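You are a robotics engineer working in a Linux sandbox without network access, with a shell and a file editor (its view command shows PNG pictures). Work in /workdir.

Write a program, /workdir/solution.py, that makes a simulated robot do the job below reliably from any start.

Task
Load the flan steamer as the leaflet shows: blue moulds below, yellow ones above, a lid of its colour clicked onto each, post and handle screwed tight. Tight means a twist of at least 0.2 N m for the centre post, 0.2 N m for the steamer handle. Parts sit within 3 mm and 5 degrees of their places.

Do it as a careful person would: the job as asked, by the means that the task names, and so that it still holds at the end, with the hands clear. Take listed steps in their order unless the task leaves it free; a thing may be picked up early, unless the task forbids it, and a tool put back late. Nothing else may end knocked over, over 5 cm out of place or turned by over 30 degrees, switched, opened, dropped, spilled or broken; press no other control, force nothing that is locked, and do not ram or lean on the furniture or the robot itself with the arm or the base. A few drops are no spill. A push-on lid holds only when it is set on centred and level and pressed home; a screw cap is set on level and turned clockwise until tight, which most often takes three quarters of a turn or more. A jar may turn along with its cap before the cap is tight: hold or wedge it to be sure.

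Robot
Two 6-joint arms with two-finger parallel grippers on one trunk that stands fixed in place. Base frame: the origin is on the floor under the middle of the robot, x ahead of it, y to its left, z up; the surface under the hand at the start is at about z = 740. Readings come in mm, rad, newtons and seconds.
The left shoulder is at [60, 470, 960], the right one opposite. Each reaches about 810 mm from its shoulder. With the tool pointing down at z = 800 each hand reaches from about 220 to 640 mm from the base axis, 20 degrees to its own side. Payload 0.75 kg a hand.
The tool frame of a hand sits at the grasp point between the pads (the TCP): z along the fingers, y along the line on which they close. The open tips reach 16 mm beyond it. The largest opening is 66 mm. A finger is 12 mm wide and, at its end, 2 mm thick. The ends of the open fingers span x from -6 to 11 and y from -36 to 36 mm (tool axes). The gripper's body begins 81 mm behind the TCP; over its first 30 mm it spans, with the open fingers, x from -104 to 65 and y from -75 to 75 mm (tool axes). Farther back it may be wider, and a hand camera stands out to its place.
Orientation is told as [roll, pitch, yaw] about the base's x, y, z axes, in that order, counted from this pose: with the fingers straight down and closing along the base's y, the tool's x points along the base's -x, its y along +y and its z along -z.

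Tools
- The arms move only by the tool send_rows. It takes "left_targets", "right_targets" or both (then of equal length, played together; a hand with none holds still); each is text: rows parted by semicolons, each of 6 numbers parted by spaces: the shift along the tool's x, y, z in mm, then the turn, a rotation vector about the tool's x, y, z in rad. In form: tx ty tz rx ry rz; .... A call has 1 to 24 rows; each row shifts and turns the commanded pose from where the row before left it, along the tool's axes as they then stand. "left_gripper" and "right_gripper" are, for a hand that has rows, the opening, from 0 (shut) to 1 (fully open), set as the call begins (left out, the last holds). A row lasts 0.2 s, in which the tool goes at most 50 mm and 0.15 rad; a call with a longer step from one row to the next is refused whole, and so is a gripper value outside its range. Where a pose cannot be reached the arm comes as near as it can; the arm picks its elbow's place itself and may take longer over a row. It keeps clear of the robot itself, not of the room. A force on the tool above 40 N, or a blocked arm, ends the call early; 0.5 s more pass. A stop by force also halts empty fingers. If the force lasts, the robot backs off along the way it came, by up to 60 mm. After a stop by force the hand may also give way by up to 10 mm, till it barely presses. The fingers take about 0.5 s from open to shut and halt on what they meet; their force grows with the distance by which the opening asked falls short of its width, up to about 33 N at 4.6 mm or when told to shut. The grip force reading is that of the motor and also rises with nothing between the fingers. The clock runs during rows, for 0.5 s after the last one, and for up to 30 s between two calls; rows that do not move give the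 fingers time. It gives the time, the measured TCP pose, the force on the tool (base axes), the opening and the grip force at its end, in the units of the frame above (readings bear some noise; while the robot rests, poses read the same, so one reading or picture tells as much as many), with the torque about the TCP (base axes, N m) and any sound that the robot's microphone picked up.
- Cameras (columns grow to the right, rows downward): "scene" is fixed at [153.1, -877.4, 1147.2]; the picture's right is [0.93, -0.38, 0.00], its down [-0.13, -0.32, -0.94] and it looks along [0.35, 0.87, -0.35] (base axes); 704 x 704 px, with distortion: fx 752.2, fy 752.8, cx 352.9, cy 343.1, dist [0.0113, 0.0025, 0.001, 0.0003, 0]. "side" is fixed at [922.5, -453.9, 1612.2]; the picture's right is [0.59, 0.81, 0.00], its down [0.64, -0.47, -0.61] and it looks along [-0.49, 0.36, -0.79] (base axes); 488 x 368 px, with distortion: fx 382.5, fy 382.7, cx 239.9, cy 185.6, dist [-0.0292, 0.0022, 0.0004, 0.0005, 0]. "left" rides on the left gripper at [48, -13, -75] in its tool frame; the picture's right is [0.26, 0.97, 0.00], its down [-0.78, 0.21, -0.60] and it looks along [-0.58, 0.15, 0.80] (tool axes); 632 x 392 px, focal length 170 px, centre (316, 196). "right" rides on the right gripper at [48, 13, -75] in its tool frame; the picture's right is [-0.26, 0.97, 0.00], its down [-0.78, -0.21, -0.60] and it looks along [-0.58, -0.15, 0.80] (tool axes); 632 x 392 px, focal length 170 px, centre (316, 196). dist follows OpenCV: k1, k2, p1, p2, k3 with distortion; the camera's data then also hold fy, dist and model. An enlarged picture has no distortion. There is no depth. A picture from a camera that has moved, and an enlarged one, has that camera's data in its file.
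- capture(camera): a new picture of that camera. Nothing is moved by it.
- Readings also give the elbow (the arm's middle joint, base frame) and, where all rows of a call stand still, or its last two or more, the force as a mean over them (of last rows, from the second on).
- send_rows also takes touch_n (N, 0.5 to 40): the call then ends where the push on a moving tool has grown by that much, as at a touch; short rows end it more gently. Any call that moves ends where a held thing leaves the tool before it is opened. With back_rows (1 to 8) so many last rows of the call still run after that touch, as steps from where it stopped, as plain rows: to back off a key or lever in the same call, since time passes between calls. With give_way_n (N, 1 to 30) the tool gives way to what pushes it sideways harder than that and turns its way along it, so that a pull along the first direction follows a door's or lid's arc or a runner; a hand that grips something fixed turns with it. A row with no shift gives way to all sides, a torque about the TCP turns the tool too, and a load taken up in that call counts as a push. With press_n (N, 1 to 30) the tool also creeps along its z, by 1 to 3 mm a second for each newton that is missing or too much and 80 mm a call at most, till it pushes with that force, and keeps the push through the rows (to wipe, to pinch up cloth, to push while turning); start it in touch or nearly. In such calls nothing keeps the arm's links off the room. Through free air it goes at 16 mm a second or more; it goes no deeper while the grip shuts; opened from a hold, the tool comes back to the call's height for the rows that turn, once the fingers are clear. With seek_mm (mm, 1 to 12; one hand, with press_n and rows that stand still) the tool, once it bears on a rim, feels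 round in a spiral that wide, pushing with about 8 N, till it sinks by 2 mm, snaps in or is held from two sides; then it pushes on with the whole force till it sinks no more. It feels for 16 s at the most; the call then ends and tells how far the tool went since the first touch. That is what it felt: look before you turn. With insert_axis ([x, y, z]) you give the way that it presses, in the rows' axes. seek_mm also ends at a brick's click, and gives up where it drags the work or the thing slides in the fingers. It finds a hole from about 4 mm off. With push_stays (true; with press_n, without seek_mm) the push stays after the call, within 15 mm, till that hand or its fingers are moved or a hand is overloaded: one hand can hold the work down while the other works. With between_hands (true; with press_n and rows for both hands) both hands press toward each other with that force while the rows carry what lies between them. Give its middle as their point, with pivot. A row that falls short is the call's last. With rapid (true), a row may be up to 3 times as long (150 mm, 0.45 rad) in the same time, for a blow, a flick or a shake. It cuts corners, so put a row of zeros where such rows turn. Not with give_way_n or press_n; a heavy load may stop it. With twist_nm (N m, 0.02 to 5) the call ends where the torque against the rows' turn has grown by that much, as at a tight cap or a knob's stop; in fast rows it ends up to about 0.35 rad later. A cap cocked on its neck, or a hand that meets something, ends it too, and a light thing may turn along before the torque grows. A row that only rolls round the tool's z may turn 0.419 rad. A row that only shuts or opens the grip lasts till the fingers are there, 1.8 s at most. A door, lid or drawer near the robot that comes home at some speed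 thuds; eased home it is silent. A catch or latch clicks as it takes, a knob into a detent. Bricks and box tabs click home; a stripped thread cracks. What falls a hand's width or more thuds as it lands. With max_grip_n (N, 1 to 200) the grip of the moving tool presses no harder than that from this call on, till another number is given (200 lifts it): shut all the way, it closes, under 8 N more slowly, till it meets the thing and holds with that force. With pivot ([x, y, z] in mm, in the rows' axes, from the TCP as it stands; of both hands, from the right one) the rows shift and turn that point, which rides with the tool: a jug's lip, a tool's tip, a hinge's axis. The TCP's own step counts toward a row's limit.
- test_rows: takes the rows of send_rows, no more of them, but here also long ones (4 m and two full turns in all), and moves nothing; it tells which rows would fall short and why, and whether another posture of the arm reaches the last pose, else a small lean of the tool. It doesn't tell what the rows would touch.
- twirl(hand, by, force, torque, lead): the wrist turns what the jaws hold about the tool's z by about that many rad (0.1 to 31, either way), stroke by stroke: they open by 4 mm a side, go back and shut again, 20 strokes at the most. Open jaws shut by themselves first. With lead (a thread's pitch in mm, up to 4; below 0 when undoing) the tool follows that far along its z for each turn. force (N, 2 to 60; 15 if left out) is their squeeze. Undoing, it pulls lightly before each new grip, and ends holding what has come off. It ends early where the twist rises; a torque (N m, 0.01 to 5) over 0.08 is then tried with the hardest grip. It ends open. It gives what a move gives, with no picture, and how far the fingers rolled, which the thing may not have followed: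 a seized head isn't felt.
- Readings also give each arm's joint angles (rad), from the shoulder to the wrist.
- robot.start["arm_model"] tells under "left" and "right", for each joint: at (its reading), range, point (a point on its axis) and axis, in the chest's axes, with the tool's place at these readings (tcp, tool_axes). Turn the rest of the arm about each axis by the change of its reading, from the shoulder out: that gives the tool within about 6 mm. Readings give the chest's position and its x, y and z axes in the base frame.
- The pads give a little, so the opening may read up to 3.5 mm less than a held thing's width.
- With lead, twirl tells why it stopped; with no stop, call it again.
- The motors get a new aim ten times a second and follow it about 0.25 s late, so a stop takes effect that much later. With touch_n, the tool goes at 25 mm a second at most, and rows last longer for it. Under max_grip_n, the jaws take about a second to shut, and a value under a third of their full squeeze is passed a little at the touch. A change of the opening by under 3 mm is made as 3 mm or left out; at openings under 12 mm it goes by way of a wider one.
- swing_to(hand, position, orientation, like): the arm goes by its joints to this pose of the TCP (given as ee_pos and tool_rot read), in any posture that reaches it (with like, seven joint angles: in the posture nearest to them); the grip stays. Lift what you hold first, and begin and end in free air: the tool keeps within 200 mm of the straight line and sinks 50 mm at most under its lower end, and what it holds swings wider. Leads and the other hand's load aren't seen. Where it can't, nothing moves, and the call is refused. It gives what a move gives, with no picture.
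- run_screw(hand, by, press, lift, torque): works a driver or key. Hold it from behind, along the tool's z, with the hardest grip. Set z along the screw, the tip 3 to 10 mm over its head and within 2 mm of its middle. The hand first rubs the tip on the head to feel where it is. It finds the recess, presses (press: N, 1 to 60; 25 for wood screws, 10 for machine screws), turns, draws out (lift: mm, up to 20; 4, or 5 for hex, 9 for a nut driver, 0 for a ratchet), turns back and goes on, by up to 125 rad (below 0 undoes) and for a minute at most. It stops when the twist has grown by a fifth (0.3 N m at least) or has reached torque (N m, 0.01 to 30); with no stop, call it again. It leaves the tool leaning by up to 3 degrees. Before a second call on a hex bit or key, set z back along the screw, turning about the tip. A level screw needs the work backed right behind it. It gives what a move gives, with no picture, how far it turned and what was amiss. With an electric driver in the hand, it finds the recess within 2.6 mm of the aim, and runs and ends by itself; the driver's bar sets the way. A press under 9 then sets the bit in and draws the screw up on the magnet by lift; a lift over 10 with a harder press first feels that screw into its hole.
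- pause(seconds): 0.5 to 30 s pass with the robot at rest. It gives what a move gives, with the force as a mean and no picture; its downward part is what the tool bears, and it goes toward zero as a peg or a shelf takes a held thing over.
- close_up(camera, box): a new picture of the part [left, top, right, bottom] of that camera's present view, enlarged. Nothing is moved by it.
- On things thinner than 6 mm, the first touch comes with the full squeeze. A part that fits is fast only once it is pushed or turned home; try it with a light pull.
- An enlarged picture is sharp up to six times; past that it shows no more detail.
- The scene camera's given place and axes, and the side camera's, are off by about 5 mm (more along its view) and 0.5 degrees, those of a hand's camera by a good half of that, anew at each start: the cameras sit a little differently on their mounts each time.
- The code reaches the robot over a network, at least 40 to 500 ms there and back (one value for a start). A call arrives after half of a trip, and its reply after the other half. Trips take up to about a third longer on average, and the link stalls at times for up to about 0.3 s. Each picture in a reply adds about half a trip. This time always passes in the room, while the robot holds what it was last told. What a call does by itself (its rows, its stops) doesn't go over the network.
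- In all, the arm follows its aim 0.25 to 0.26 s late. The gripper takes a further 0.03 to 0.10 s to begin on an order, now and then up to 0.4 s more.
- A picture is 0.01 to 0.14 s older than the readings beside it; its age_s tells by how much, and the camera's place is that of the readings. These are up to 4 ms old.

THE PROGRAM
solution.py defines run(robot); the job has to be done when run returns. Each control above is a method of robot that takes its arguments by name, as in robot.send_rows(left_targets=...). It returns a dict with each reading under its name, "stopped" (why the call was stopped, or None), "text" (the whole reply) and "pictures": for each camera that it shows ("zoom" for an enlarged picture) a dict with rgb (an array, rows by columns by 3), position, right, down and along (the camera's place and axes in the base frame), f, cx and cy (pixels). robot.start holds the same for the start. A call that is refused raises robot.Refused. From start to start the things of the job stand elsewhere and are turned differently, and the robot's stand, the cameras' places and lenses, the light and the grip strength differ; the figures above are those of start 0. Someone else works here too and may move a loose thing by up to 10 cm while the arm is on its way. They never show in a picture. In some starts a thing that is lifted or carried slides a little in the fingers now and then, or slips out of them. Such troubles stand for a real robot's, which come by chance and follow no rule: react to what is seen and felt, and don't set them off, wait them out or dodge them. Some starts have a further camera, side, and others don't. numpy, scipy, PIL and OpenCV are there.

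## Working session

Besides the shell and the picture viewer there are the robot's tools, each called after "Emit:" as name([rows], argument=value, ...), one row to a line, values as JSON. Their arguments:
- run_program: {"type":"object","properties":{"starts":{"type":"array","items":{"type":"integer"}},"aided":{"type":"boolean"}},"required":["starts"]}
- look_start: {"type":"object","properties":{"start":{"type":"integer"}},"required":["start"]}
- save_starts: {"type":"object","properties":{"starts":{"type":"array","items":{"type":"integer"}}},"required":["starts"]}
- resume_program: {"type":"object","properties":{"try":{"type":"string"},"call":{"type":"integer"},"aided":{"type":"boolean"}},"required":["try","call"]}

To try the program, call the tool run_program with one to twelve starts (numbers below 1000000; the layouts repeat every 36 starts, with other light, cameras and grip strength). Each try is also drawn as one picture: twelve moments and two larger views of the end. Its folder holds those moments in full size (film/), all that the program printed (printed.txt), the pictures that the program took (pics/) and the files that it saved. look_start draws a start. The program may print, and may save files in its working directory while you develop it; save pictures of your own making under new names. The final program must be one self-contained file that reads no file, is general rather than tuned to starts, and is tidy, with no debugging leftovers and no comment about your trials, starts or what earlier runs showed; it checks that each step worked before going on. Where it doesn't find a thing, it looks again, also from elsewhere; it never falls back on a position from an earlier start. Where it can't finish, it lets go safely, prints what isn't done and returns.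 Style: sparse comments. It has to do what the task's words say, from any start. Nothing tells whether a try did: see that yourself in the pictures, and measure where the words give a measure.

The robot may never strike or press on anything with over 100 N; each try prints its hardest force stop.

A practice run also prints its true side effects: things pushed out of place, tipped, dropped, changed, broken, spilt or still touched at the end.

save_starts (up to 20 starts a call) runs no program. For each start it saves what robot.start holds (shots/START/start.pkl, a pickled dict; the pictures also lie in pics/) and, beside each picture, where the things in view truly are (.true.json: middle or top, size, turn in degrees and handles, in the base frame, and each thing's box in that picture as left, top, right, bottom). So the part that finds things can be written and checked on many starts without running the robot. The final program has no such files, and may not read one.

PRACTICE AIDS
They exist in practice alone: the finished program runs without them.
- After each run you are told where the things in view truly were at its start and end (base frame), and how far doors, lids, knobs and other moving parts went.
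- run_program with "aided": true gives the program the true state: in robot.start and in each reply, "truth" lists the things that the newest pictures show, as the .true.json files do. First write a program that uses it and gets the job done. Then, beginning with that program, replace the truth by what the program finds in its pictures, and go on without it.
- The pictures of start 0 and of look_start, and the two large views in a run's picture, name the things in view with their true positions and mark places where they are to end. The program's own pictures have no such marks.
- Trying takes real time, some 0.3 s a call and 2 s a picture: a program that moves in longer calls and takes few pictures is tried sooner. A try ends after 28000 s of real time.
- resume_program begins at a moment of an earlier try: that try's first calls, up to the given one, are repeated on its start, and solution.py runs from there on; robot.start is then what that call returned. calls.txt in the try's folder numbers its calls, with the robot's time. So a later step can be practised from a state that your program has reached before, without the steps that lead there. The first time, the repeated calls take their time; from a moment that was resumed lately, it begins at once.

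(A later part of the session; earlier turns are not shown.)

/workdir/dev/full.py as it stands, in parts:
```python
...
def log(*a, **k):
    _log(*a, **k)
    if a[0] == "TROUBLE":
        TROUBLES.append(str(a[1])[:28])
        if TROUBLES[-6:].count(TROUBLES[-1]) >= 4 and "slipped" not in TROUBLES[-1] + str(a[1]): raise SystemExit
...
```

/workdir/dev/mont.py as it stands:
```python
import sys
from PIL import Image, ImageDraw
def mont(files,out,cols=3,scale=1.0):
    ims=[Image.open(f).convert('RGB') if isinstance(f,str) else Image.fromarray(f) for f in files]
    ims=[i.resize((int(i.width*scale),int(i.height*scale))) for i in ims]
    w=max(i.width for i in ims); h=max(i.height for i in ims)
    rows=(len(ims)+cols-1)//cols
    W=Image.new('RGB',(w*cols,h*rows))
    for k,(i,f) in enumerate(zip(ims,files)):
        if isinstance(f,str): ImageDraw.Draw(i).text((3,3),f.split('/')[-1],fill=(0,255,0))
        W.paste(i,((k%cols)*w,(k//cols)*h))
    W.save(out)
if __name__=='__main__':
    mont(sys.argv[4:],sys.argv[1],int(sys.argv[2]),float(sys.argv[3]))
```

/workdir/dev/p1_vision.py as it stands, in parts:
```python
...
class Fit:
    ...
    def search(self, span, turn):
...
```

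Emit:
run_program(starts=[0,1,2,3], aided=true)

```text
start 0: the program ran to its end; ended at 327 s after 303 calls; force stops 0; side effects: none; picture: runs/021_start0/film.png
truly, at the start (base frame, mm): steamer pan middle [440.0, 80.0, 764.0], turned -90.0 degrees; flan rack middle [510.0, 324.0, 750.0], turned -89.0 degrees; flan mould middle [306.0, 184.0, 762.0], turned -89.0 degrees; flan mould middle [312.0, -145.0, 762.0], turned -89.0 degrees; flan mould middle [359.0, 421.0, 762.0], turned -58.0 degrees; flan rack middle [512.0, -170.0, 750.0], turned -5.0 degrees; flan mould middle [301.0, -53.0, 762.0], turned -88.0 degrees; flan mould middle [301.0, 326.0, 762.0], turned -92.0 degrees; flan mould middle [300.0, -240.0, 762.0], turned -73.0 degrees; flan lid middle [316.0, -363.0, 752.0], turned 139.0 degrees; flan lid middle [578.0, 483.0, 752.0], turned -174.0 degrees; flan lid middle [587.0, -368.0, 752.0], turned -104.0 degrees; centre post middle [626.0, 94.0, 803.0], turned -98.0 degrees; flan lid middle [342.0, 598.0, 752.0], turned -42.0 degrees; flan lid middle [460.0, -343.0, 752.0], turned -107.0 degrees; flan lid middle [462.0, 497.0, 752.0], turned -25.0 degrees
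truly, at the end (base frame, mm): steamer pan middle [419.0, 19.0, 764.0], turned -90.0 degrees; flan rack middle [510.0, 324.0, 750.0], turned -89.0 degrees; flan mould middle [470.0, 20.0, 783.0], turned -79.0 degrees; flan mould middle [396.0, -27.0, 783.0], turned -82.0 degrees; flan mould middle [392.0, 62.0, 783.0], turned -93.0 degrees; flan rack middle [419.0, 19.0, 768.0], turned 33.0 degrees; flan mould middle [301.0, -53.0, 762.0], turned -88.0 degrees; flan mould middle [301.0, 326.0, 762.0], turned -92.0 degrees; flan mould middle [300.0, -240.0, 762.0], turned -73.0 degrees; flan lid middle [392.0, 62.0, 813.0], turned 133.0 degrees; flan lid middle [470.0, 20.0, 813.0], turned 139.0 degrees; flan lid middle [396.0, -27.0, 813.0], turned -54.0 degrees; centre post middle [626.0, 94.0, 803.0], turned -98.0 degrees; flan lid middle [342.0, 598.0, 752.0], turned -42.0 degrees; flan lid middle [460.0, -343.0, 752.0], turned -107.0 degrees; flan lid middle [462.0, 497.0, 752.0], turned -25.0 degrees
While setting a rack in its place: the steamer is not where it was.
While turning the rack: the steamer is not where it was.
While turning the rack: the steamer is not where it was.
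While turning the rack: the steamer is not where it was.
stopped

start 1: the program ran to its end; ended at 741 s after 650 calls; force stops 0; side effects: none; picture: runs/021_start1/film.png
truly, at the start (base frame, mm): steamer pan middle [440.0, 180.0, 764.0], turned -90.0 degrees; flan rack middle [522.0, 440.0, 750.0], turned -97.0 degrees; flan mould middle [296.0, 280.0, 762.0], turned -69.0 degrees; flan mould middle [356.0, -102.0, 762.0], turned -91.0 degrees; flan mould middle [320.0, 514.0, 762.0], turned -166.0 degrees; flan rack middle [503.0, -54.0, 750.0], turned -1.0 degrees; flan mould middle [328.0, -7.0, 762.0], turned 21.0 degrees; flan mould middle [345.0, 390.0, 762.0], turned -114.0 degrees; flan mould middle [706.0, -203.0, 762.0], turned -104.0 degrees; flan lid middle [330.0, -225.0, 752.0], turned -30.0 degrees; flan lid middle [329.0, 611.0, 752.0], turned 173.0 degrees; flan lid middle [592.0, -264.0, 752.0], turned 166.0 degrees; centre post middle [606.0, 244.0, 803.0], turned -60.0 degrees; flan lid middle [535.0, 689.0, 752.0], turned -164.0 degrees; flan lid middle [438.0, -209.0, 752.0], turned -23.0 degrees; flan lid middle [711.0, 480.0, 752.0], turned 67.0 degrees
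truly, at the end (base frame, mm): steamer pan middle [438.0, 180.0, 764.0], turned -90.0 degrees; flan rack middle [438.0, 179.0, 856.0], turned -92.0 degrees; flan mould middle [489.0, 183.0, 783.0], turned -63.0 degrees; flan mould middle [413.0, 224.0, 783.0], turned -69.0 degrees; flan mould middle [414.0, 134.0, 783.0], turned 144.0 degrees; flan rack middle [440.0, 181.0, 768.0], turned 32.0 degrees; flan mould middle [414.0, 225.0, 871.0], turned 44.0 degrees; flan mould middle [412.0, 135.0, 871.0], turned -156.0 degrees; flan mould middle [490.0, 177.0, 871.0], turned -72.0 degrees; flan lid middle [489.0, 183.0, 813.0], turned 17.0 degrees; flan lid middle [413.0, 224.0, 813.0], turned 109.0 degrees; flan lid middle [414.0, 134.0, 813.0], turned -132.0 degrees; centre post middle [438.0, 180.0, 827.0], turned -105.0 degrees; flan lid middle [490.0, 177.0, 901.0], turned 141.0 degrees; flan lid middle [412.0, 135.0, 901.0], turned -2.0 degrees; flan lid middle [414.0, 225.0, 901.0], turned 113.0 degrees
While turning the rack: the steamer is not where it was.
While setting a post in its place: the post didn't come down into its place.
While tightening the post: the steamer is not where it was.
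While setting a yellow lid in its place: the yellow lid didn't come down into its place.
While turning the rack: the steamer is not where it was.
While turning the rack: the steamer is not where it was.
stopped

start 2: the program ran to its end; ended at 549 s after 400 calls; force stops 0; side effects: none; picture: runs/021_start2/film.png
truly, at the start (base frame, mm): steamer pan middle [440.0, 80.0, 764.0], turned -90.0 degrees; flan rack middle [533.0, 325.0, 750.0], turned -74.0 degrees; flan mould middle [312.0, 240.0, 762.0], turned -87.0 degrees; flan mould middle [347.0, -200.0, 762.0], turned -56.0 degrees; flan mould middle [332.0, 604.0, 762.0], turned 165.0 degrees; flan rack middle [540.0, -144.0, 750.0], turned -5.0 degrees; flan mould middle [324.0, -104.0, 762.0], turned -117.0 degrees; flan mould middle [362.0, 359.0, 762.0], turned -67.0 degrees; flan mould middle [399.0, -289.0, 762.0], turned 97.0 degrees; flan lid middle [302.0, -398.0, 752.0], turned 108.0 degrees; flan lid middle [448.0, 557.0, 752.0], turned 78.0 degrees; flan lid middle [747.0, -294.0, 752.0], turned -40.0 degrees; centre post middle [594.0, 104.0, 803.0], turned -81.0 degrees; flan lid middle [302.0, 482.0, 752.0], turned -95.0 degrees; flan lid middle [500.0, -344.0, 752.0], turned -121.0 degrees; flan lid middle [572.0, 547.0, 752.0], turned -150.0 degrees
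truly, at the end (base frame, mm): steamer pan middle [438.0, 80.0, 764.0], turned -90.0 degrees; flan rack middle [533.0, 325.0, 750.0], turned -74.0 degrees; flan mould middle [411.0, 124.0, 783.0], turned -90.0 degrees; flan mould middle [412.0, 34.0, 783.0], turned -42.0 degrees; flan mould middle [488.0, 79.0, 783.0], turned 96.0 degrees; flan rack middle [439.0, 81.0, 768.0], turned 30.0 degrees; flan mould middle [324.0, -104.0, 762.0], turned -117.0 degrees; flan mould middle [362.0, 359.0, 762.0], turned -67.0 degrees; flan mould middle [399.0, -289.0, 762.0], turned 97.0 degrees; flan lid middle [411.0, 124.0, 813.0], turned 179.0 degrees; flan lid middle [488.0, 79.0, 813.0], turned 29.0 degrees; flan lid middle [412.0, 34.0, 813.0], turned 1.0 degrees; centre post middle [438.0, 80.0, 827.0], turned -117.0 degrees; flan lid middle [302.0, 482.0, 752.0], turned -95.0 degrees; flan lid middle [500.0, -344.0, 752.0], turned -121.0 degrees; flan lid middle [572.0, 547.0, 752.0], turned -150.0 degrees
While setting a rack in its place: the steamer is not where it was.
While setting a rack in its place: the steamer is not where it was.
While setting a rack in its place: the steamer is not where it was.
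While setting a rack in its place: the steamer is not where it was.
stopped

start 3: the program ran to its end; ended at 773 s after 465 calls; force stops 0; side effects: none; picture: runs/021_start3/film.png
truly, at the start (base frame, mm): steamer pan middle [440.0, 130.0, 764.0], turned -90.0 degrees; flan rack middle [506.0, 356.0, 750.0], turned 83.0 degrees; flan mould middle [294.0, 252.0, 762.0], turned -81.0 degrees; flan mould middle [405.0, -124.0, 762.0], turned -10.0 degrees; flan mould middle [308.0, 450.0, 762.0], turned -81.0 degrees; flan rack middle [568.0, -124.0, 750.0], turned 3.0 degrees; flan mould middle [302.0, -40.0, 762.0], turned -91.0 degrees; flan mould middle [357.0, 350.0, 762.0], turned -68.0 degrees; flan mould middle [377.0, -259.0, 762.0], turned 71.0 degrees; flan lid middle [641.0, -369.0, 752.0], turned 163.0 degrees; flan lid middle [497.0, 539.0, 752.0], turned 121.0 degrees; flan lid middle [599.0, -267.0, 752.0], turned -89.0 degrees; centre post middle [634.0, 149.0, 803.0], turned -90.0 degrees; flan lid middle [371.0, 546.0, 752.0], turned -64.0 degrees; flan lid middle [490.0, -271.0, 752.0], turned -56.0 degrees; flan lid middle [600.0, 580.0, 752.0], turned 80.0 degrees
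truly, at the end (base frame, mm): steamer pan middle [439.0, 130.0, 764.0], turned -90.0 degrees; flan rack middle [506.0, 356.0, 750.0], turned 83.0 degrees; flan mould middle [416.0, 175.0, 783.0], turned -76.0 degrees; flan mould middle [412.0, 85.0, 783.0], turned 2.0 degrees; flan mould middle [489.0, 129.0, 783.0], turned -117.0 degrees; flan rack middle [440.0, 130.0, 768.0], turned 29.0 degrees; flan mould middle [302.0, -40.0, 762.0], turned -91.0 degrees; flan mould middle [357.0, 350.0, 762.0], turned -68.0 degrees; flan mould middle [389.0, -198.0, 762.0], turned 71.0 degrees; flan lid middle [412.0, 85.0, 813.0], turned -155.0 degrees; flan lid middle [416.0, 175.0, 813.0], turned 74.0 degrees; flan lid middle [489.0, 129.0, 813.0], turned -43.0 degrees; centre post middle [439.0, 130.0, 827.0], turned -128.0 degrees; flan lid middle [371.0, 546.0, 752.0], turned -64.0 degrees; flan lid middle [490.0, -271.0, 752.0], turned -56.0 degrees; flan lid middle [600.0, 580.0, 752.0], turned 80.0 degrees
While setting a blue mould in its place: a yellow mould has been moved.
While setting a blue lid in its place: the left hand can't reach [462. -86. 791.].
While turning the rack: the steamer is not where it was.
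While turning the rack: the steamer is not where it was.
While setting a post in its place: the post is not where it was.
While tightening the post: the steamer is not where it was.
While setting a rack in its place: the steamer is not where it was.
stopped
```

```bash
cd /workdir/runs; for d in 021_*; do echo $d $(stat -c %y $d/v001.jpg $d/log.txt | cut -c12-19); grep MARK $d/log.txt | tail -1; done
```

```text
021_start0 10:58:34 11:09:34
MARK turning the rack call 298 t 324.2 {'swing_to': (5, 6), 'send_rows': (161, 430), 'capture': (33, 53), 'close_up': (99, 148)}
021_start1 10:58:34 11:26:19
MARK turning the rack call 645 t 738.2 {'swing_to': (8, 16), 'send_rows': (381, 1221), 'capture': (51, 77), 'close_up': (205, 285)}
021_start2 10:58:33 11:16:05
MARK setting a rack in its place call 395 t 544.6 {'swing_to': (6, 7), 'send_rows': (226, 732), 'capture': (40, 70), 'close_up': (123, 201)}
021_start3 10:58:37 11:22:19
MARK bringing the handle within reach call 463 t 769.1 {'swing_to': (9, 14), 'send_rows': (260, 958), 'capture': (58, 119), 'close_up': (136, 278)}
```

```bash
cd /workdir/runs; for d in 021_*; do echo == $d; grep -v "TEXT\|^   slid\|  move\|TRUTH\|MARK" $d/log.txt | grep -B3 "TROUBLE" | cut -c1-110 | head -44; done
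```

```text
== 021_start0
MOUNT rack [ 505.9 -163.1  741.5] right tilt 25.0 [ 0.  0. 18.]
  v023 family pan 1 | [438.6  96.1 742.2] lean 0.4 yaw -0.9 sh 0.90 n 307
  v024 family pan 4 | [439.1 100.5 742.3] lean 0.6 yaw -0.4 sh 0.03 n 268
TROUBLE the steamer is not where it was
--
   press 15 [ 0.1  2.9 -1.7] [6.6, -5.3, 16.8] False
   press 21 [ 0.5  6.4 -3. ] [0.1, 0.2, 23.0] True
  v136 family rack 3 | [425.1  28.3 758.2] lean 2.5 yaw 2.0 sh 0.50 n 470
TROUBLE the steamer is not where it was
--
  v138 pan | [428.3  28.7 739.7] lean 0.3 yaw -0.0 sh 0.74 n 218
heading 2.79
  v139 family rack 3 | [427.8  28.6 758.2] lean 2.5 yaw 2.1 sh 0.48 n 535
TROUBLE the steamer is not where it was
--
  v141 pan | [428.4  28.3 739.8] lean 0.1 yaw -0.0 sh 0.73 n 215
heading 2.61
  v142 family rack 3 | [427.3  28.5 758.7] lean 2.5 yaw 2.2 sh 0.46 n 531
TROUBLE the steamer is not where it was
== 021_start1
  v126 family rack 3 | [440.5 189.6 757.8] lean 0.8 yaw 3.0 sh 0.59 n 522
ALIGN -3.13 1
  v127 family rack 3 | [439.4 187.9 756.3] lean 4.0 yaw 2.3 sh 0.44 n 434
TROUBLE the steamer is not where it was
--
  v145 held post | [441.7 186.  784.4] lean 0.1 yaw -8.7 sh 0.59 n 115
  v146 family rack 4 | [439.6 187.2 755.6] lean 2.5 yaw 1.2 sh 0.55 n 328
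   off [ 1.3 -0.5  4.8  0.   0. ]
TROUBLE the post didn't come down into its place
--
TIGHTEN left 0.0 2.75
  v166 family rack 3 | [439.2 188.9 758.4] lean 0.3 yaw 2.7 sh 0.57 n 557
  v167 family rack 3 | [438.8 188.8 758.3] lean 0.3 yaw 2.6 sh 0.50 n 559
TROUBLE the steamer is not where it was
--
  v262 held yellow lid | [418.  236.5 892.4] lean 2.1 yaw -40.4 sh 0.99 n 94
  v263 family rack 4 | [437.8 190.4 845.4] lean 1.0 yaw -6.1 sh 0.52 n 329
   off [ 1.1 -3.3  3.9 -1.6  0.3]
TROUBLE the yellow lid didn't come down into its place
--
   press 15 [-3.1  1.6 -5.1] [-0.9, 0.4, 17.1] False
   press 21 [-3.8  2.1 -7.5] [2.2, -2.9, 20.9] True
  v287 family rack 3 | [438.8 190.2 847.7] lean 1.8 yaw -1.2 sh 0.46 n 511
TROUBLE the steamer is not where it was
--
  v289 pan | [439.6 192.1 744.2] lean 1.8 yaw 0.0 sh 0.68 n 110
heading 4.71
  v290 family rack 3 | [438.1 190.6 846.9] lean 1.7 yaw -1.3 sh 0.47 n 513
TROUBLE the steamer is not where it was
== 021_start2
   touch -4 -0.11 [-1.8, 6.2, 4.7]
MOUNT rack [532.6 327.7 741.1] left tilt 15.0 [ 0.  0. 68.]
  v161 family rack 3 | [437.5  82.8 755.4] lean 1.0 yaw -1.1 sh 0.44 n 590
TROUBLE the steamer is not where it was
--
  v163 pan | [437.9  81.1 739.6] lean 0.3 yaw 0.0 sh 0.66 n 200
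heading 0.7
  v164 family rack 3 | [438.8  83.3 757. ] lean 1.2 yaw -0.7 sh 0.48 n 584
TROUBLE the steamer is not where it was
--
  v166 pan | [437.2  81.7 738.8] lean 0.3 yaw 0.0 sh 0.67 n 196
heading 0.44
  v167 family rack 3 | [438.5  83.7 757.4] lean 1.2 yaw -0.7 sh 0.46 n 596
TROUBLE the steamer is not where it was
--
  v169 pan | [437.4  82.2 738.9] lean 0.3 yaw -0.0 sh 0.68 n 194
heading 0.59
  v170 family rack 3 | [439.1  83.6 757.2] lean 1.2 yaw -0.6 sh 0.45 n 592
TROUBLE the steamer is not where it was
== 021_start3
MOUNT blue mould [ 418.4 -106.5  740.7] right tilt 20.0 [-27.  -46.8   3. ]
  v046 sight blue mould | [ 413.  -104.   739.6] lean 0.4 yaw -0.7 sh 0.85 n 222
  v047 found yellow mould 0.82 | [ 395.5 -177.1  741.8] lean 1.9 yaw 0.1 sh 0.87 n 88
TROUBLE a yellow mould has been moved
--
   touch -4 0.78 [-5.6, -4.2, 7.1]
MOUNT blue lid [454.3 -79.8 740.8] left tilt 25.0 [ 0.   0.  40.3]
  v111 sight blue lid | [462.7 -86.4 744.1] lean 0.2 yaw 25.0 sh 0.91 n 152
TROUBLE the left hand can't reach [462. -86. 791.]
--
  v145 family rack 4 | [449.7 143.7 755.2] lean 4.1 yaw -0.9 sh 0.52 n 342
   left to turn 0.26
  v146 family rack 3 | [454.7 143.6 755.5] lean 1.1 yaw -1.0 sh 0.45 n 536
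TROUBLE the steamer is not where it was
--
  v155 family rack 4 | [449.6 144.6 755.6] lean 3.8 yaw 0.8 sh 0.52 n 351
   left to turn -1.63
  v156 family rack 3 | [451.7 145.4 755.9] lean 3.0 yaw -0.0 sh 0.48 n 512
TROUBLE the steamer is not where it was
--
ALIGN 1.9 2
MOUNT post [643.9 169.9 754.1] left tilt 25.0 [ 0.  0. 24.]
  v160 sight post | [671.8 168.2 755.2] lean 0.0 yaw 7.2 sh 0.27 n 131
TROUBLE the post is not where it was
--
TIGHTEN left 0.0 2.75
  v181 family rack 3 | [452.7 144.3 756.2] lean 1.3 yaw 0.1 sh 0.57 n 574
  v182 family rack 3 | [452.  144.2 757.1] lean 0.7 yaw 0.1 sh 0.48 n 600
TROUBLE the steamer is not where it was
--
   touch -4 1.98 [-4.7, 6.0, 7.9]
MOUNT rack [509.  371.7 741.2] left tilt 15.0 [ 0.  0. 68.]
  v192 family rack 3 | [451.7 145.6 756.3] lean 0.4 yaw -0.2 sh 0.49 n 590
TROUBLE the steamer is not where it was
```

```bash
cd /workdir/runs; python ../dev/mont.py /tmp/m.jpg 2 1.3 021_start0/v139.jpg 021_start1/v127.jpg 021_start1/v167.jpg 021_start1/v287.jpg 021_start2/v164.jpg 021_start3/v160.jpg
```

```text
(no output)
```

View /tmp/m.jpg

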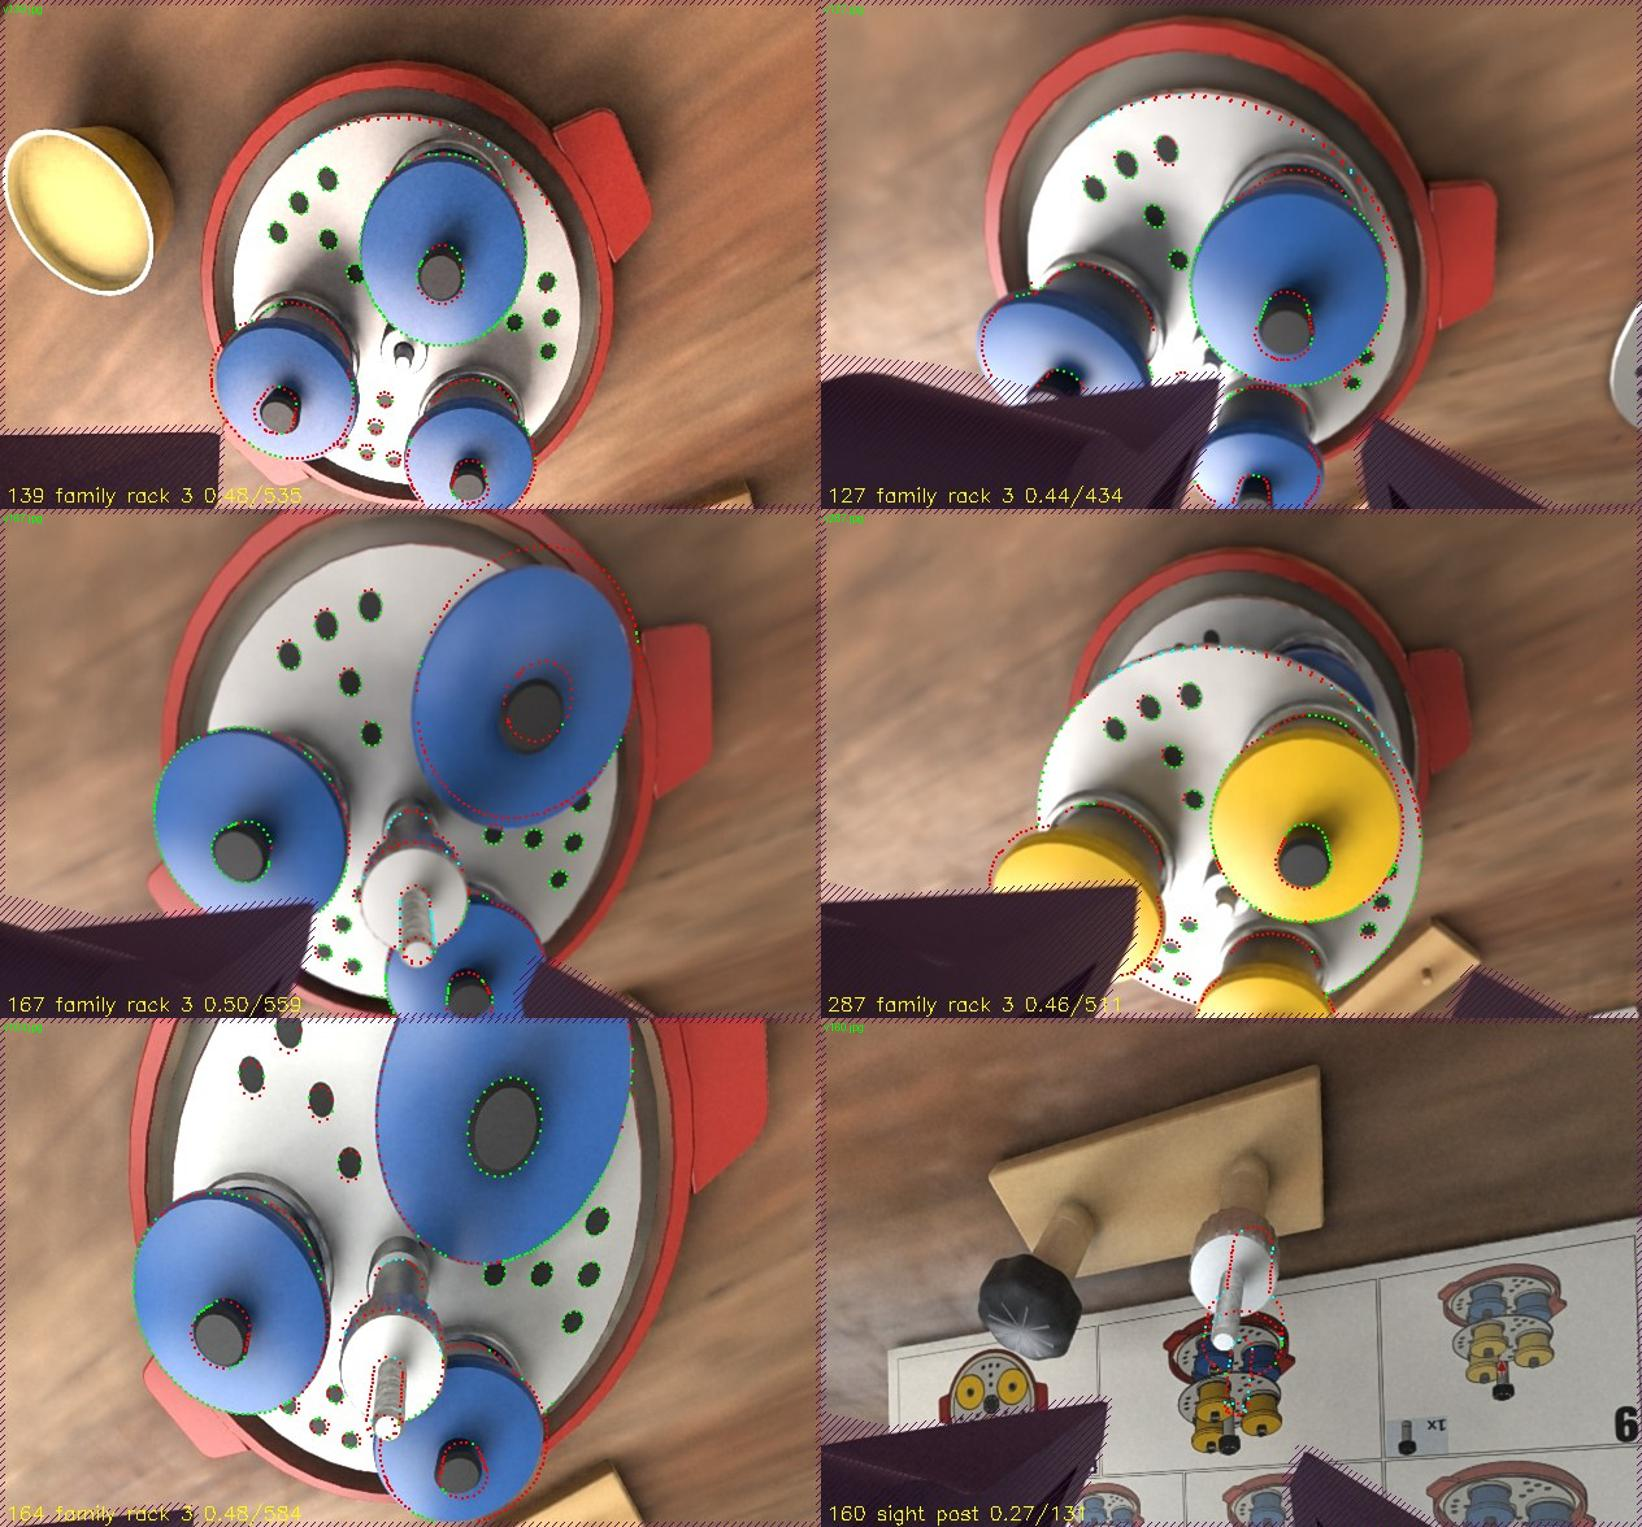

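```bash
cd /workdir/dev; cat > play.py <<'EOF'
import re,sys,numpy as np
for d in sys.argv[1:]:
    print('==',d); last=None; ev=''
    for l in open(d+'/log.txt'):
        if l.startswith(('MOUNT','ALIGN','TIGHTEN','RELAY')): ev=' '.join(l.split()[:3])+' '+(re.search(r'(left|right) tilt \d+',l) or [''])[0]
        if l.startswith('   press') and 'True' in l: ev+=' press '+l[l.index('['):l.index(']')+1]
        if l.startswith('TRUTH'):
            T=[(n,*map(float,v)) for n,*v in re.findall(r'(\w+)\(([-\d.]+) ([-\d.]+) ([-\d.]+) y([-\d.]+) t([-\d.]+)\)',l)]
            out=[]
            for r in [t for t in T if t[0]=='rack']:
                s='rack%d(%d,%d y%d t%d)'%(r[3],r[1],r[2],(r[4]+90+60)%120-60,r[5]); ms=[]
                for m in [t for t in T if t[0]=='mould' and abs(t[3]-r[3]-3)<10]:
                    dx,dy=m[1]-r[1],m[2]-r[2]; a=np.degrees(np.arctan2(dy,dx)); ms.append((round(a/120)%3,'[%d: r%+.1f t%+.1f z%d tilt%d]'%(round(a/120)%3,np.hypot(dx,dy)-54,np.radians((a-r[4]-90+60)%120-60)*54,m[3]-r[3],m[5])))
                out.append(s+' '+' '.join(m for _,m in sorted(ms)))
            o=' || '.join(out)
            if o!=last and o: print(ev.ljust(58),o)
            last=o
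EOF
python play.py ../runs/021_start[0-3]
```

```text
== ../runs/021_start0
MOUNT rack [ right tilt 25                                 rack758(420,18 y-25 t0) 
ALIGN 23.51 0                                              rack758(420,19 y-1 t0) 
MOUNT blue mould right tilt 15                             rack758(420,19 y-1 t0) [2: r+0.4 t-1.2 z3 tilt0]
MOUNT blue mould left tilt 15                              rack758(420,19 y-2 t0) [0: r-1.0 t-0.2 z3 tilt0] [2: r+0.9 t-1.0 z3 tilt0]
MOUNT blue mould left tilt 10                              rack758(420,19 y-2 t0) [0: r-1.0 t-0.2 z3 tilt0] [1: r-3.9 t+0.6 z3 tilt0] [2: r+0.9 t-1.0 z3 tilt0]
MOUNT blue lid right tilt 15 press [-3.4 -4.9 -5.3]        rack758(420,19 y-2 t0) [0: r-1.0 t-0.2 z3 tilt0] [1: r-3.9 t+0.6 z3 tilt0] [2: r-1.0 t+0.1 z3 tilt0]
MOUNT blue lid right tilt 20 press [-6.3 -2.9 -5.3]        rack758(420,20 y-1 t0) [0: r-2.0 t-1.1 z3 tilt0] [1: r-1.6 t-0.4 z3 tilt1] [2: r-2.4 t-0.5 z3 tilt0]
MOUNT blue lid left tilt 15 press [ 0.5  6.4 -3. ]         rack757(420,19 y1 t1) [0: r-1.0 t+0.1 z3 tilt1] [1: r-2.9 t-0.4 z4 tilt1] [2: r-2.5 t-0.1 z4 tilt1]
MOUNT blue lid left tilt 15 press [ 0.5  6.4 -3. ]         rack758(419,19 y3 t0) [0: r-3.0 t-1.8 z3 tilt0] [1: r-3.2 t-0.8 z3 tilt0] [2: r-2.6 t+0.4 z3 tilt0]
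== ../runs/021_start1
MOUNT rack [499.9 left tilt 25                             rack758(441,180 y1 t0) 
MOUNT blue mould left tilt 15                              rack758(440,181 y1 t0) [1: r-1.0 t+0.8 z3 tilt0]
MOUNT blue mould left tilt 10                              rack758(440,181 y1 t0) [0: r-2.0 t-0.9 z3 tilt0] [1: r-1.0 t+0.8 z3 tilt0]
MOUNT blue mould left tilt 5                               rack758(440,181 y1 t0) [0: r-2.0 t-0.9 z3 tilt0] [1: r-1.0 t+0.8 z3 tilt0] [2: r-0.3 t+0.0 z3 tilt0]
MOUNT blue lid right tilt 35 press [-4.9 -7.7 -4.9]        rack758(440,181 y1 t0) [0: r-2.0 t-0.9 z3 tilt0] [1: r-1.0 t+0.8 z3 tilt0] [2: r-0.8 t+0.9 z3 tilt0]
RELAY blue lid                                             rack758(441,181 y1 t0) [0: r-3.0 t-0.9 z3 tilt0] [1: r-0.1 t+0.3 z3 tilt0] [2: r+0.7 t-1.7 z3 tilt0]
MOUNT blue lid left tilt 30 press [-2.2  4.5 -1.7]         rack758(441,181 y0 t0) [0: r-2.0 t-1.0 z3 tilt0] [1: r-0.7 t+0.4 z3 tilt0] [2: r+0.4 t-2.1 z3 tilt0]
MOUNT blue lid left tilt 5 press [-5.2  4.1 -8. ]          rack758(440,181 y2 t0) [0: r-4.0 t-0.8 z3 tilt0] [1: r-1.5 t-1.0 z2 tilt2] [2: r-0.3 t-0.9 z3 tilt0]
ALIGN -5.58 0                                              rack758(441,181 y3 t0) [0: r-4.0 t-0.7 z3 tilt0] [1: r-4.1 t-0.2 z3 tilt1] [2: r+0.1 t-0.5 z3 tilt0]
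ALIGN -3.13 1                                              rack758(441,181 y3 t0) [0: r-4.0 t-0.7 z3 tilt0] [1: r-3.2 t-0.8 z3 tilt0] [2: r+0.1 t-0.5 z3 tilt0]
MOUNT rack [516.7 left tilt 15                             rack846(438,180 y-40 t0)  || rack758(440,181 y2 t0) [0: r-5.0 t+0.3 z3 tilt0] [1: r-3.2 t+0.1 z3 tilt0] [2: r-0.3 t-0.9 z3 tilt0]
ALIGN 42.75 0                                              rack845(439,179 y2 t0)  || rack758(440,181 y2 t0) [0: r-5.0 t+0.3 z3 tilt0] [1: r-3.2 t+0.1 z3 tilt0] [2: r-0.3 t-0.9 z3 tilt0]
ALIGN 0.21 1                                               rack846(439,179 y2 t0)  || rack758(440,181 y2 t0) [0: r-5.0 t+0.3 z3 tilt0] [1: r-3.2 t+0.1 z3 tilt0] [2: r-0.3 t-0.9 z3 tilt0]
MOUNT yellow mould left tilt 30                            rack843(438,180 y0 t3) [0: r+1.0 t+0.0 z2 tilt3] || rack758(440,181 y2 t0) [0: r-5.0 t+0.3 z3 tilt0] [1: r-3.2 t+0.1 z3 tilt0] [2: r-0.3 t-0.9 z3 tilt0]
MOUNT yellow mould left tilt 15                            rack843(438,180 y0 t2) [0: r+0.0 t+1.0 z4 tilt2] [1: r-0.3 t-1.0 z4 tilt2] || rack758(440,181 y2 t0) [0: r-5.0 t+0.3 z3 tilt0] [1: r-3.2 t+0.1 z3 tilt0] [2: r-0.3 t-0.9 z3 tilt0]
MOUNT yellow mould left tilt 10                            rack846(438,179 y0 t0) [0: r-1.0 t+1.0 z3 tilt0] [1: r-0.3 t-1.0 z3 tilt0] [2: r-1.5 t-0.9 z3 tilt0] || rack758(440,181 y2 t0) [0: r-5.0 t+0.3 z3 tilt0] [1: r-3.2 t+0.1 z3 tilt0] [2: r-0.3 t-0.9 z3 tilt0]
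MOUNT yellow lid left tilt 30 press [-8.3  2.8 -6.4]       rack845(438,179 y0 t1) [0: r+0.0 t+1.0 z3 tilt1] [1: r+0.2 t-0.1 z4 tilt1] [2: r-1.2 t+0.5 z3 tilt1] || rack758(440,181 y2 t0) [0: r-5.0 t+0.3 z3 tilt0] [1: r-3.2 t+0.1 z3 tilt0] [2: r-0.3 t-0.9 z3 tilt0]
MOUNT yellow lid left tilt 20                              rack846(439,180 y-7 t0) [0: r-0.5 t-0.5 z3 tilt0] [1: r-1.6 t+0.6 z3 tilt0] [2: r-1.8 t+0.5 z3 tilt0] || rack758(440,181 y2 t0) [0: r-5.0 t+0.3 z3 tilt0] [1: r-3.2 t+0.1 z3 tilt0] [2: r-0.3 t-0.9 z3 tilt0]
MOUNT yellow lid left tilt 15 press [ 0.3  8.5 -7. ]       rack845(439,180 y-7 t1) [0: r-0.5 t-0.5 z3 tilt1] [1: r-2.0 t-0.4 z4 tilt1] [2: r-1.8 t+0.5 z4 tilt1] || rack758(440,181 y2 t0) [0: r-5.0 t+0.3 z3 tilt0] [1: r-3.2 t+0.1 z3 tilt0] [2: r-0.3 t-0.9 z3 tilt0]
MOUNT yellow lid left tilt 5 press [-3.8  2.1 -7.5]        rack845(438,180 y-4 t1) [0: r-2.8 t-0.5 z4 tilt1] [1: r-1.7 t+0.1 z3 tilt1] [2: r-2.7 t+0.9 z4 tilt1] || rack758(440,181 y2 t0) [0: r-5.0 t+0.3 z3 tilt0] [1: r-3.2 t+0.1 z3 tilt0] [2: r-0.3 t-0.9 z3 tilt0]
MOUNT yellow lid left tilt 5 press [-3.8  2.1 -7.5]        rack846(438,179 y-2 t0) [0: r-2.0 t-0.2 z3 tilt0] [1: r-2.1 t-0.4 z3 tilt0] [2: r-2.9 t+1.3 z3 tilt0] || rack758(440,181 y2 t0) [0: r-5.0 t+0.3 z3 tilt0] [1: r-3.2 t+0.1 z3 tilt0] [2: r-0.3 t-0.9 z3 tilt0]
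== ../runs/021_start2
MOUNT rack [ right tilt 25                                 rack758(441,81 y-15 t0) 
ALIGN 14.64 0                                              rack758(440,81 y0 t0) 
MOUNT blue mould right tilt 15                             rack758(440,80 y0 t0) [2: r-0.7 t-0.4 z3 tilt0]
MOUNT blue mould left tilt 10                              rack758(440,80 y0 t0) [1: r-1.5 t+0.9 z3 tilt0] [2: r-0.7 t-0.4 z3 tilt0]
MOUNT blue mould left tilt 10                              rack758(440,80 y1 t0) [0: r-2.0 t+1.1 z3 tilt0] [1: r-1.5 t-0.0 z3 tilt0] [2: r-1.2 t-0.4 z3 tilt0]
RELAY blue lid                                             rack758(441,81 y0 t0) [0: r-2.0 t+0.0 z3 tilt0] [1: r-2.0 t+0.0 z3 tilt0] [2: r+0.7 t-0.7 z3 tilt0]
MOUNT blue lid left tilt 15 press [-5.2  6.7 -6.4]         rack758(441,81 y0 t0) [0: r-2.0 t+0.0 z3 tilt0] [1: r-3.4 t-0.4 z3 tilt1] [2: r+0.7 t-0.7 z3 tilt0]
MOUNT blue lid left tilt 15 press [-1.4  6.  -5.8]         rack757(441,80 y-1 t0) [0: r-2.0 t-0.1 z3 tilt3] [1: r-2.0 t+1.0 z4 tilt0] [2: r-0.1 t-0.3 z4 tilt0]
ALIGN 1.47 0                                               rack758(440,80 y0 t0) [0: r-4.0 t-1.1 z3 tilt0] [1: r-1.8 t+2.3 z3 tilt0] [2: r-1.2 t+0.5 z3 tilt0]
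RELAY handle [608.8                                        rack758(439,81 y0 t0) [0: r-5.0 t-2.2 z3 tilt0] [1: r-2.7 t+2.9 z3 tilt0] [2: r+0.2 t+0.1 z3 tilt0]
== ../runs/021_start3
MOUNT rack [ right tilt 35                                 rack758(441,131 y-15 t0) 
ALIGN 14.54 0                                              rack758(440,131 y-1 t0) 
MOUNT blue mould right tilt 20                             rack758(441,130 y-3 t0) [2: r+0.1 t-0.7 z3 tilt0]
MOUNT blue mould left tilt 10                              rack758(441,130 y-3 t0) [1: r-0.8 t+1.0 z3 tilt0] [2: r+0.6 t-1.5 z3 tilt0]
MOUNT blue mould left tilt 5                               rack758(441,130 y-3 t0) [0: r-2.0 t+0.8 z3 tilt0] [1: r-0.8 t+1.0 z3 tilt0] [2: r+0.1 t-0.7 z3 tilt0]
MOUNT blue lid right tilt 20 press [-3.4 -4.7 -5. ]        rack758(441,130 y-3 t0) [0: r-2.0 t+0.8 z3 tilt0] [1: r-0.8 t+1.0 z3 tilt0] [2: r-2.1 t-0.9 z3 tilt0]
RELAY blue lid                                             rack758(441,131 y-2 t0) [0: r-2.0 t-0.2 z3 tilt0] [1: r-1.6 t+0.5 z3 tilt0] [2: r-0.1 t+0.6 z3 tilt0]
MOUNT blue lid left tilt 30 press [-1.8  8.9 -4.1]         rack758(441,131 y-2 t0) [0: r-1.0 t-0.2 z3 tilt0] [1: r-1.6 t+0.5 z3 tilt0] [2: r-0.1 t+0.6 z3 tilt0]
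MOUNT blue lid left tilt 15 press [-6.4  2.6 -7.4]         rack758(440,130 y2 t0) [0: r-3.9 t+1.4 z3 tilt0] [1: r-3.2 t+0.1 z3 tilt0] [2: r-0.3 t+1.4 z3 tilt0]
ALIGN -3.22 0                                              rack758(441,130 y-2 t0) [0: r-4.0 t+0.8 z3 tilt0] [1: r-3.9 t+0.6 z3 tilt1] [2: r-1.0 t+0.1 z3 tilt0]
ALIGN -3.22 0                                              rack758(441,130 y-2 t0) [0: r-4.0 t+0.8 z3 tilt0] [1: r-3.0 t+0.1 z3 tilt0] [2: r-1.0 t+0.1 z3 tilt0]
ALIGN 2.63 1                                               rack758(441,130 y-1 t0) [0: r-4.0 t+0.9 z3 tilt0] [1: r-3.4 t+0.6 z3 tilt0] [2: r-0.7 t+0.6 z3 tilt0]
ALIGN 2.63 1                                               rack758(441,130 y-1 t0) [0: r-4.0 t-0.1 z3 tilt0] [1: r-3.4 t+0.6 z3 tilt0] [2: r-1.5 t+0.0 z3 tilt0]
MOUNT post [644.1 left tilt 25                             rack758(441,130 y-1 t0) [0: r-4.0 t-0.1 z3 tilt0] [1: r-3.9 t-0.4 z3 tilt0] [2: r-0.7 t+0.6 z3 tilt0]
RELAY handle [645.4                                        rack758(440,130 y-1 t0) [0: r-5.0 t-0.2 z3 tilt0] [1: r-3.0 t-0.9 z3 tilt0] [2: r-1.0 t-0.8 z3 tilt0]
```

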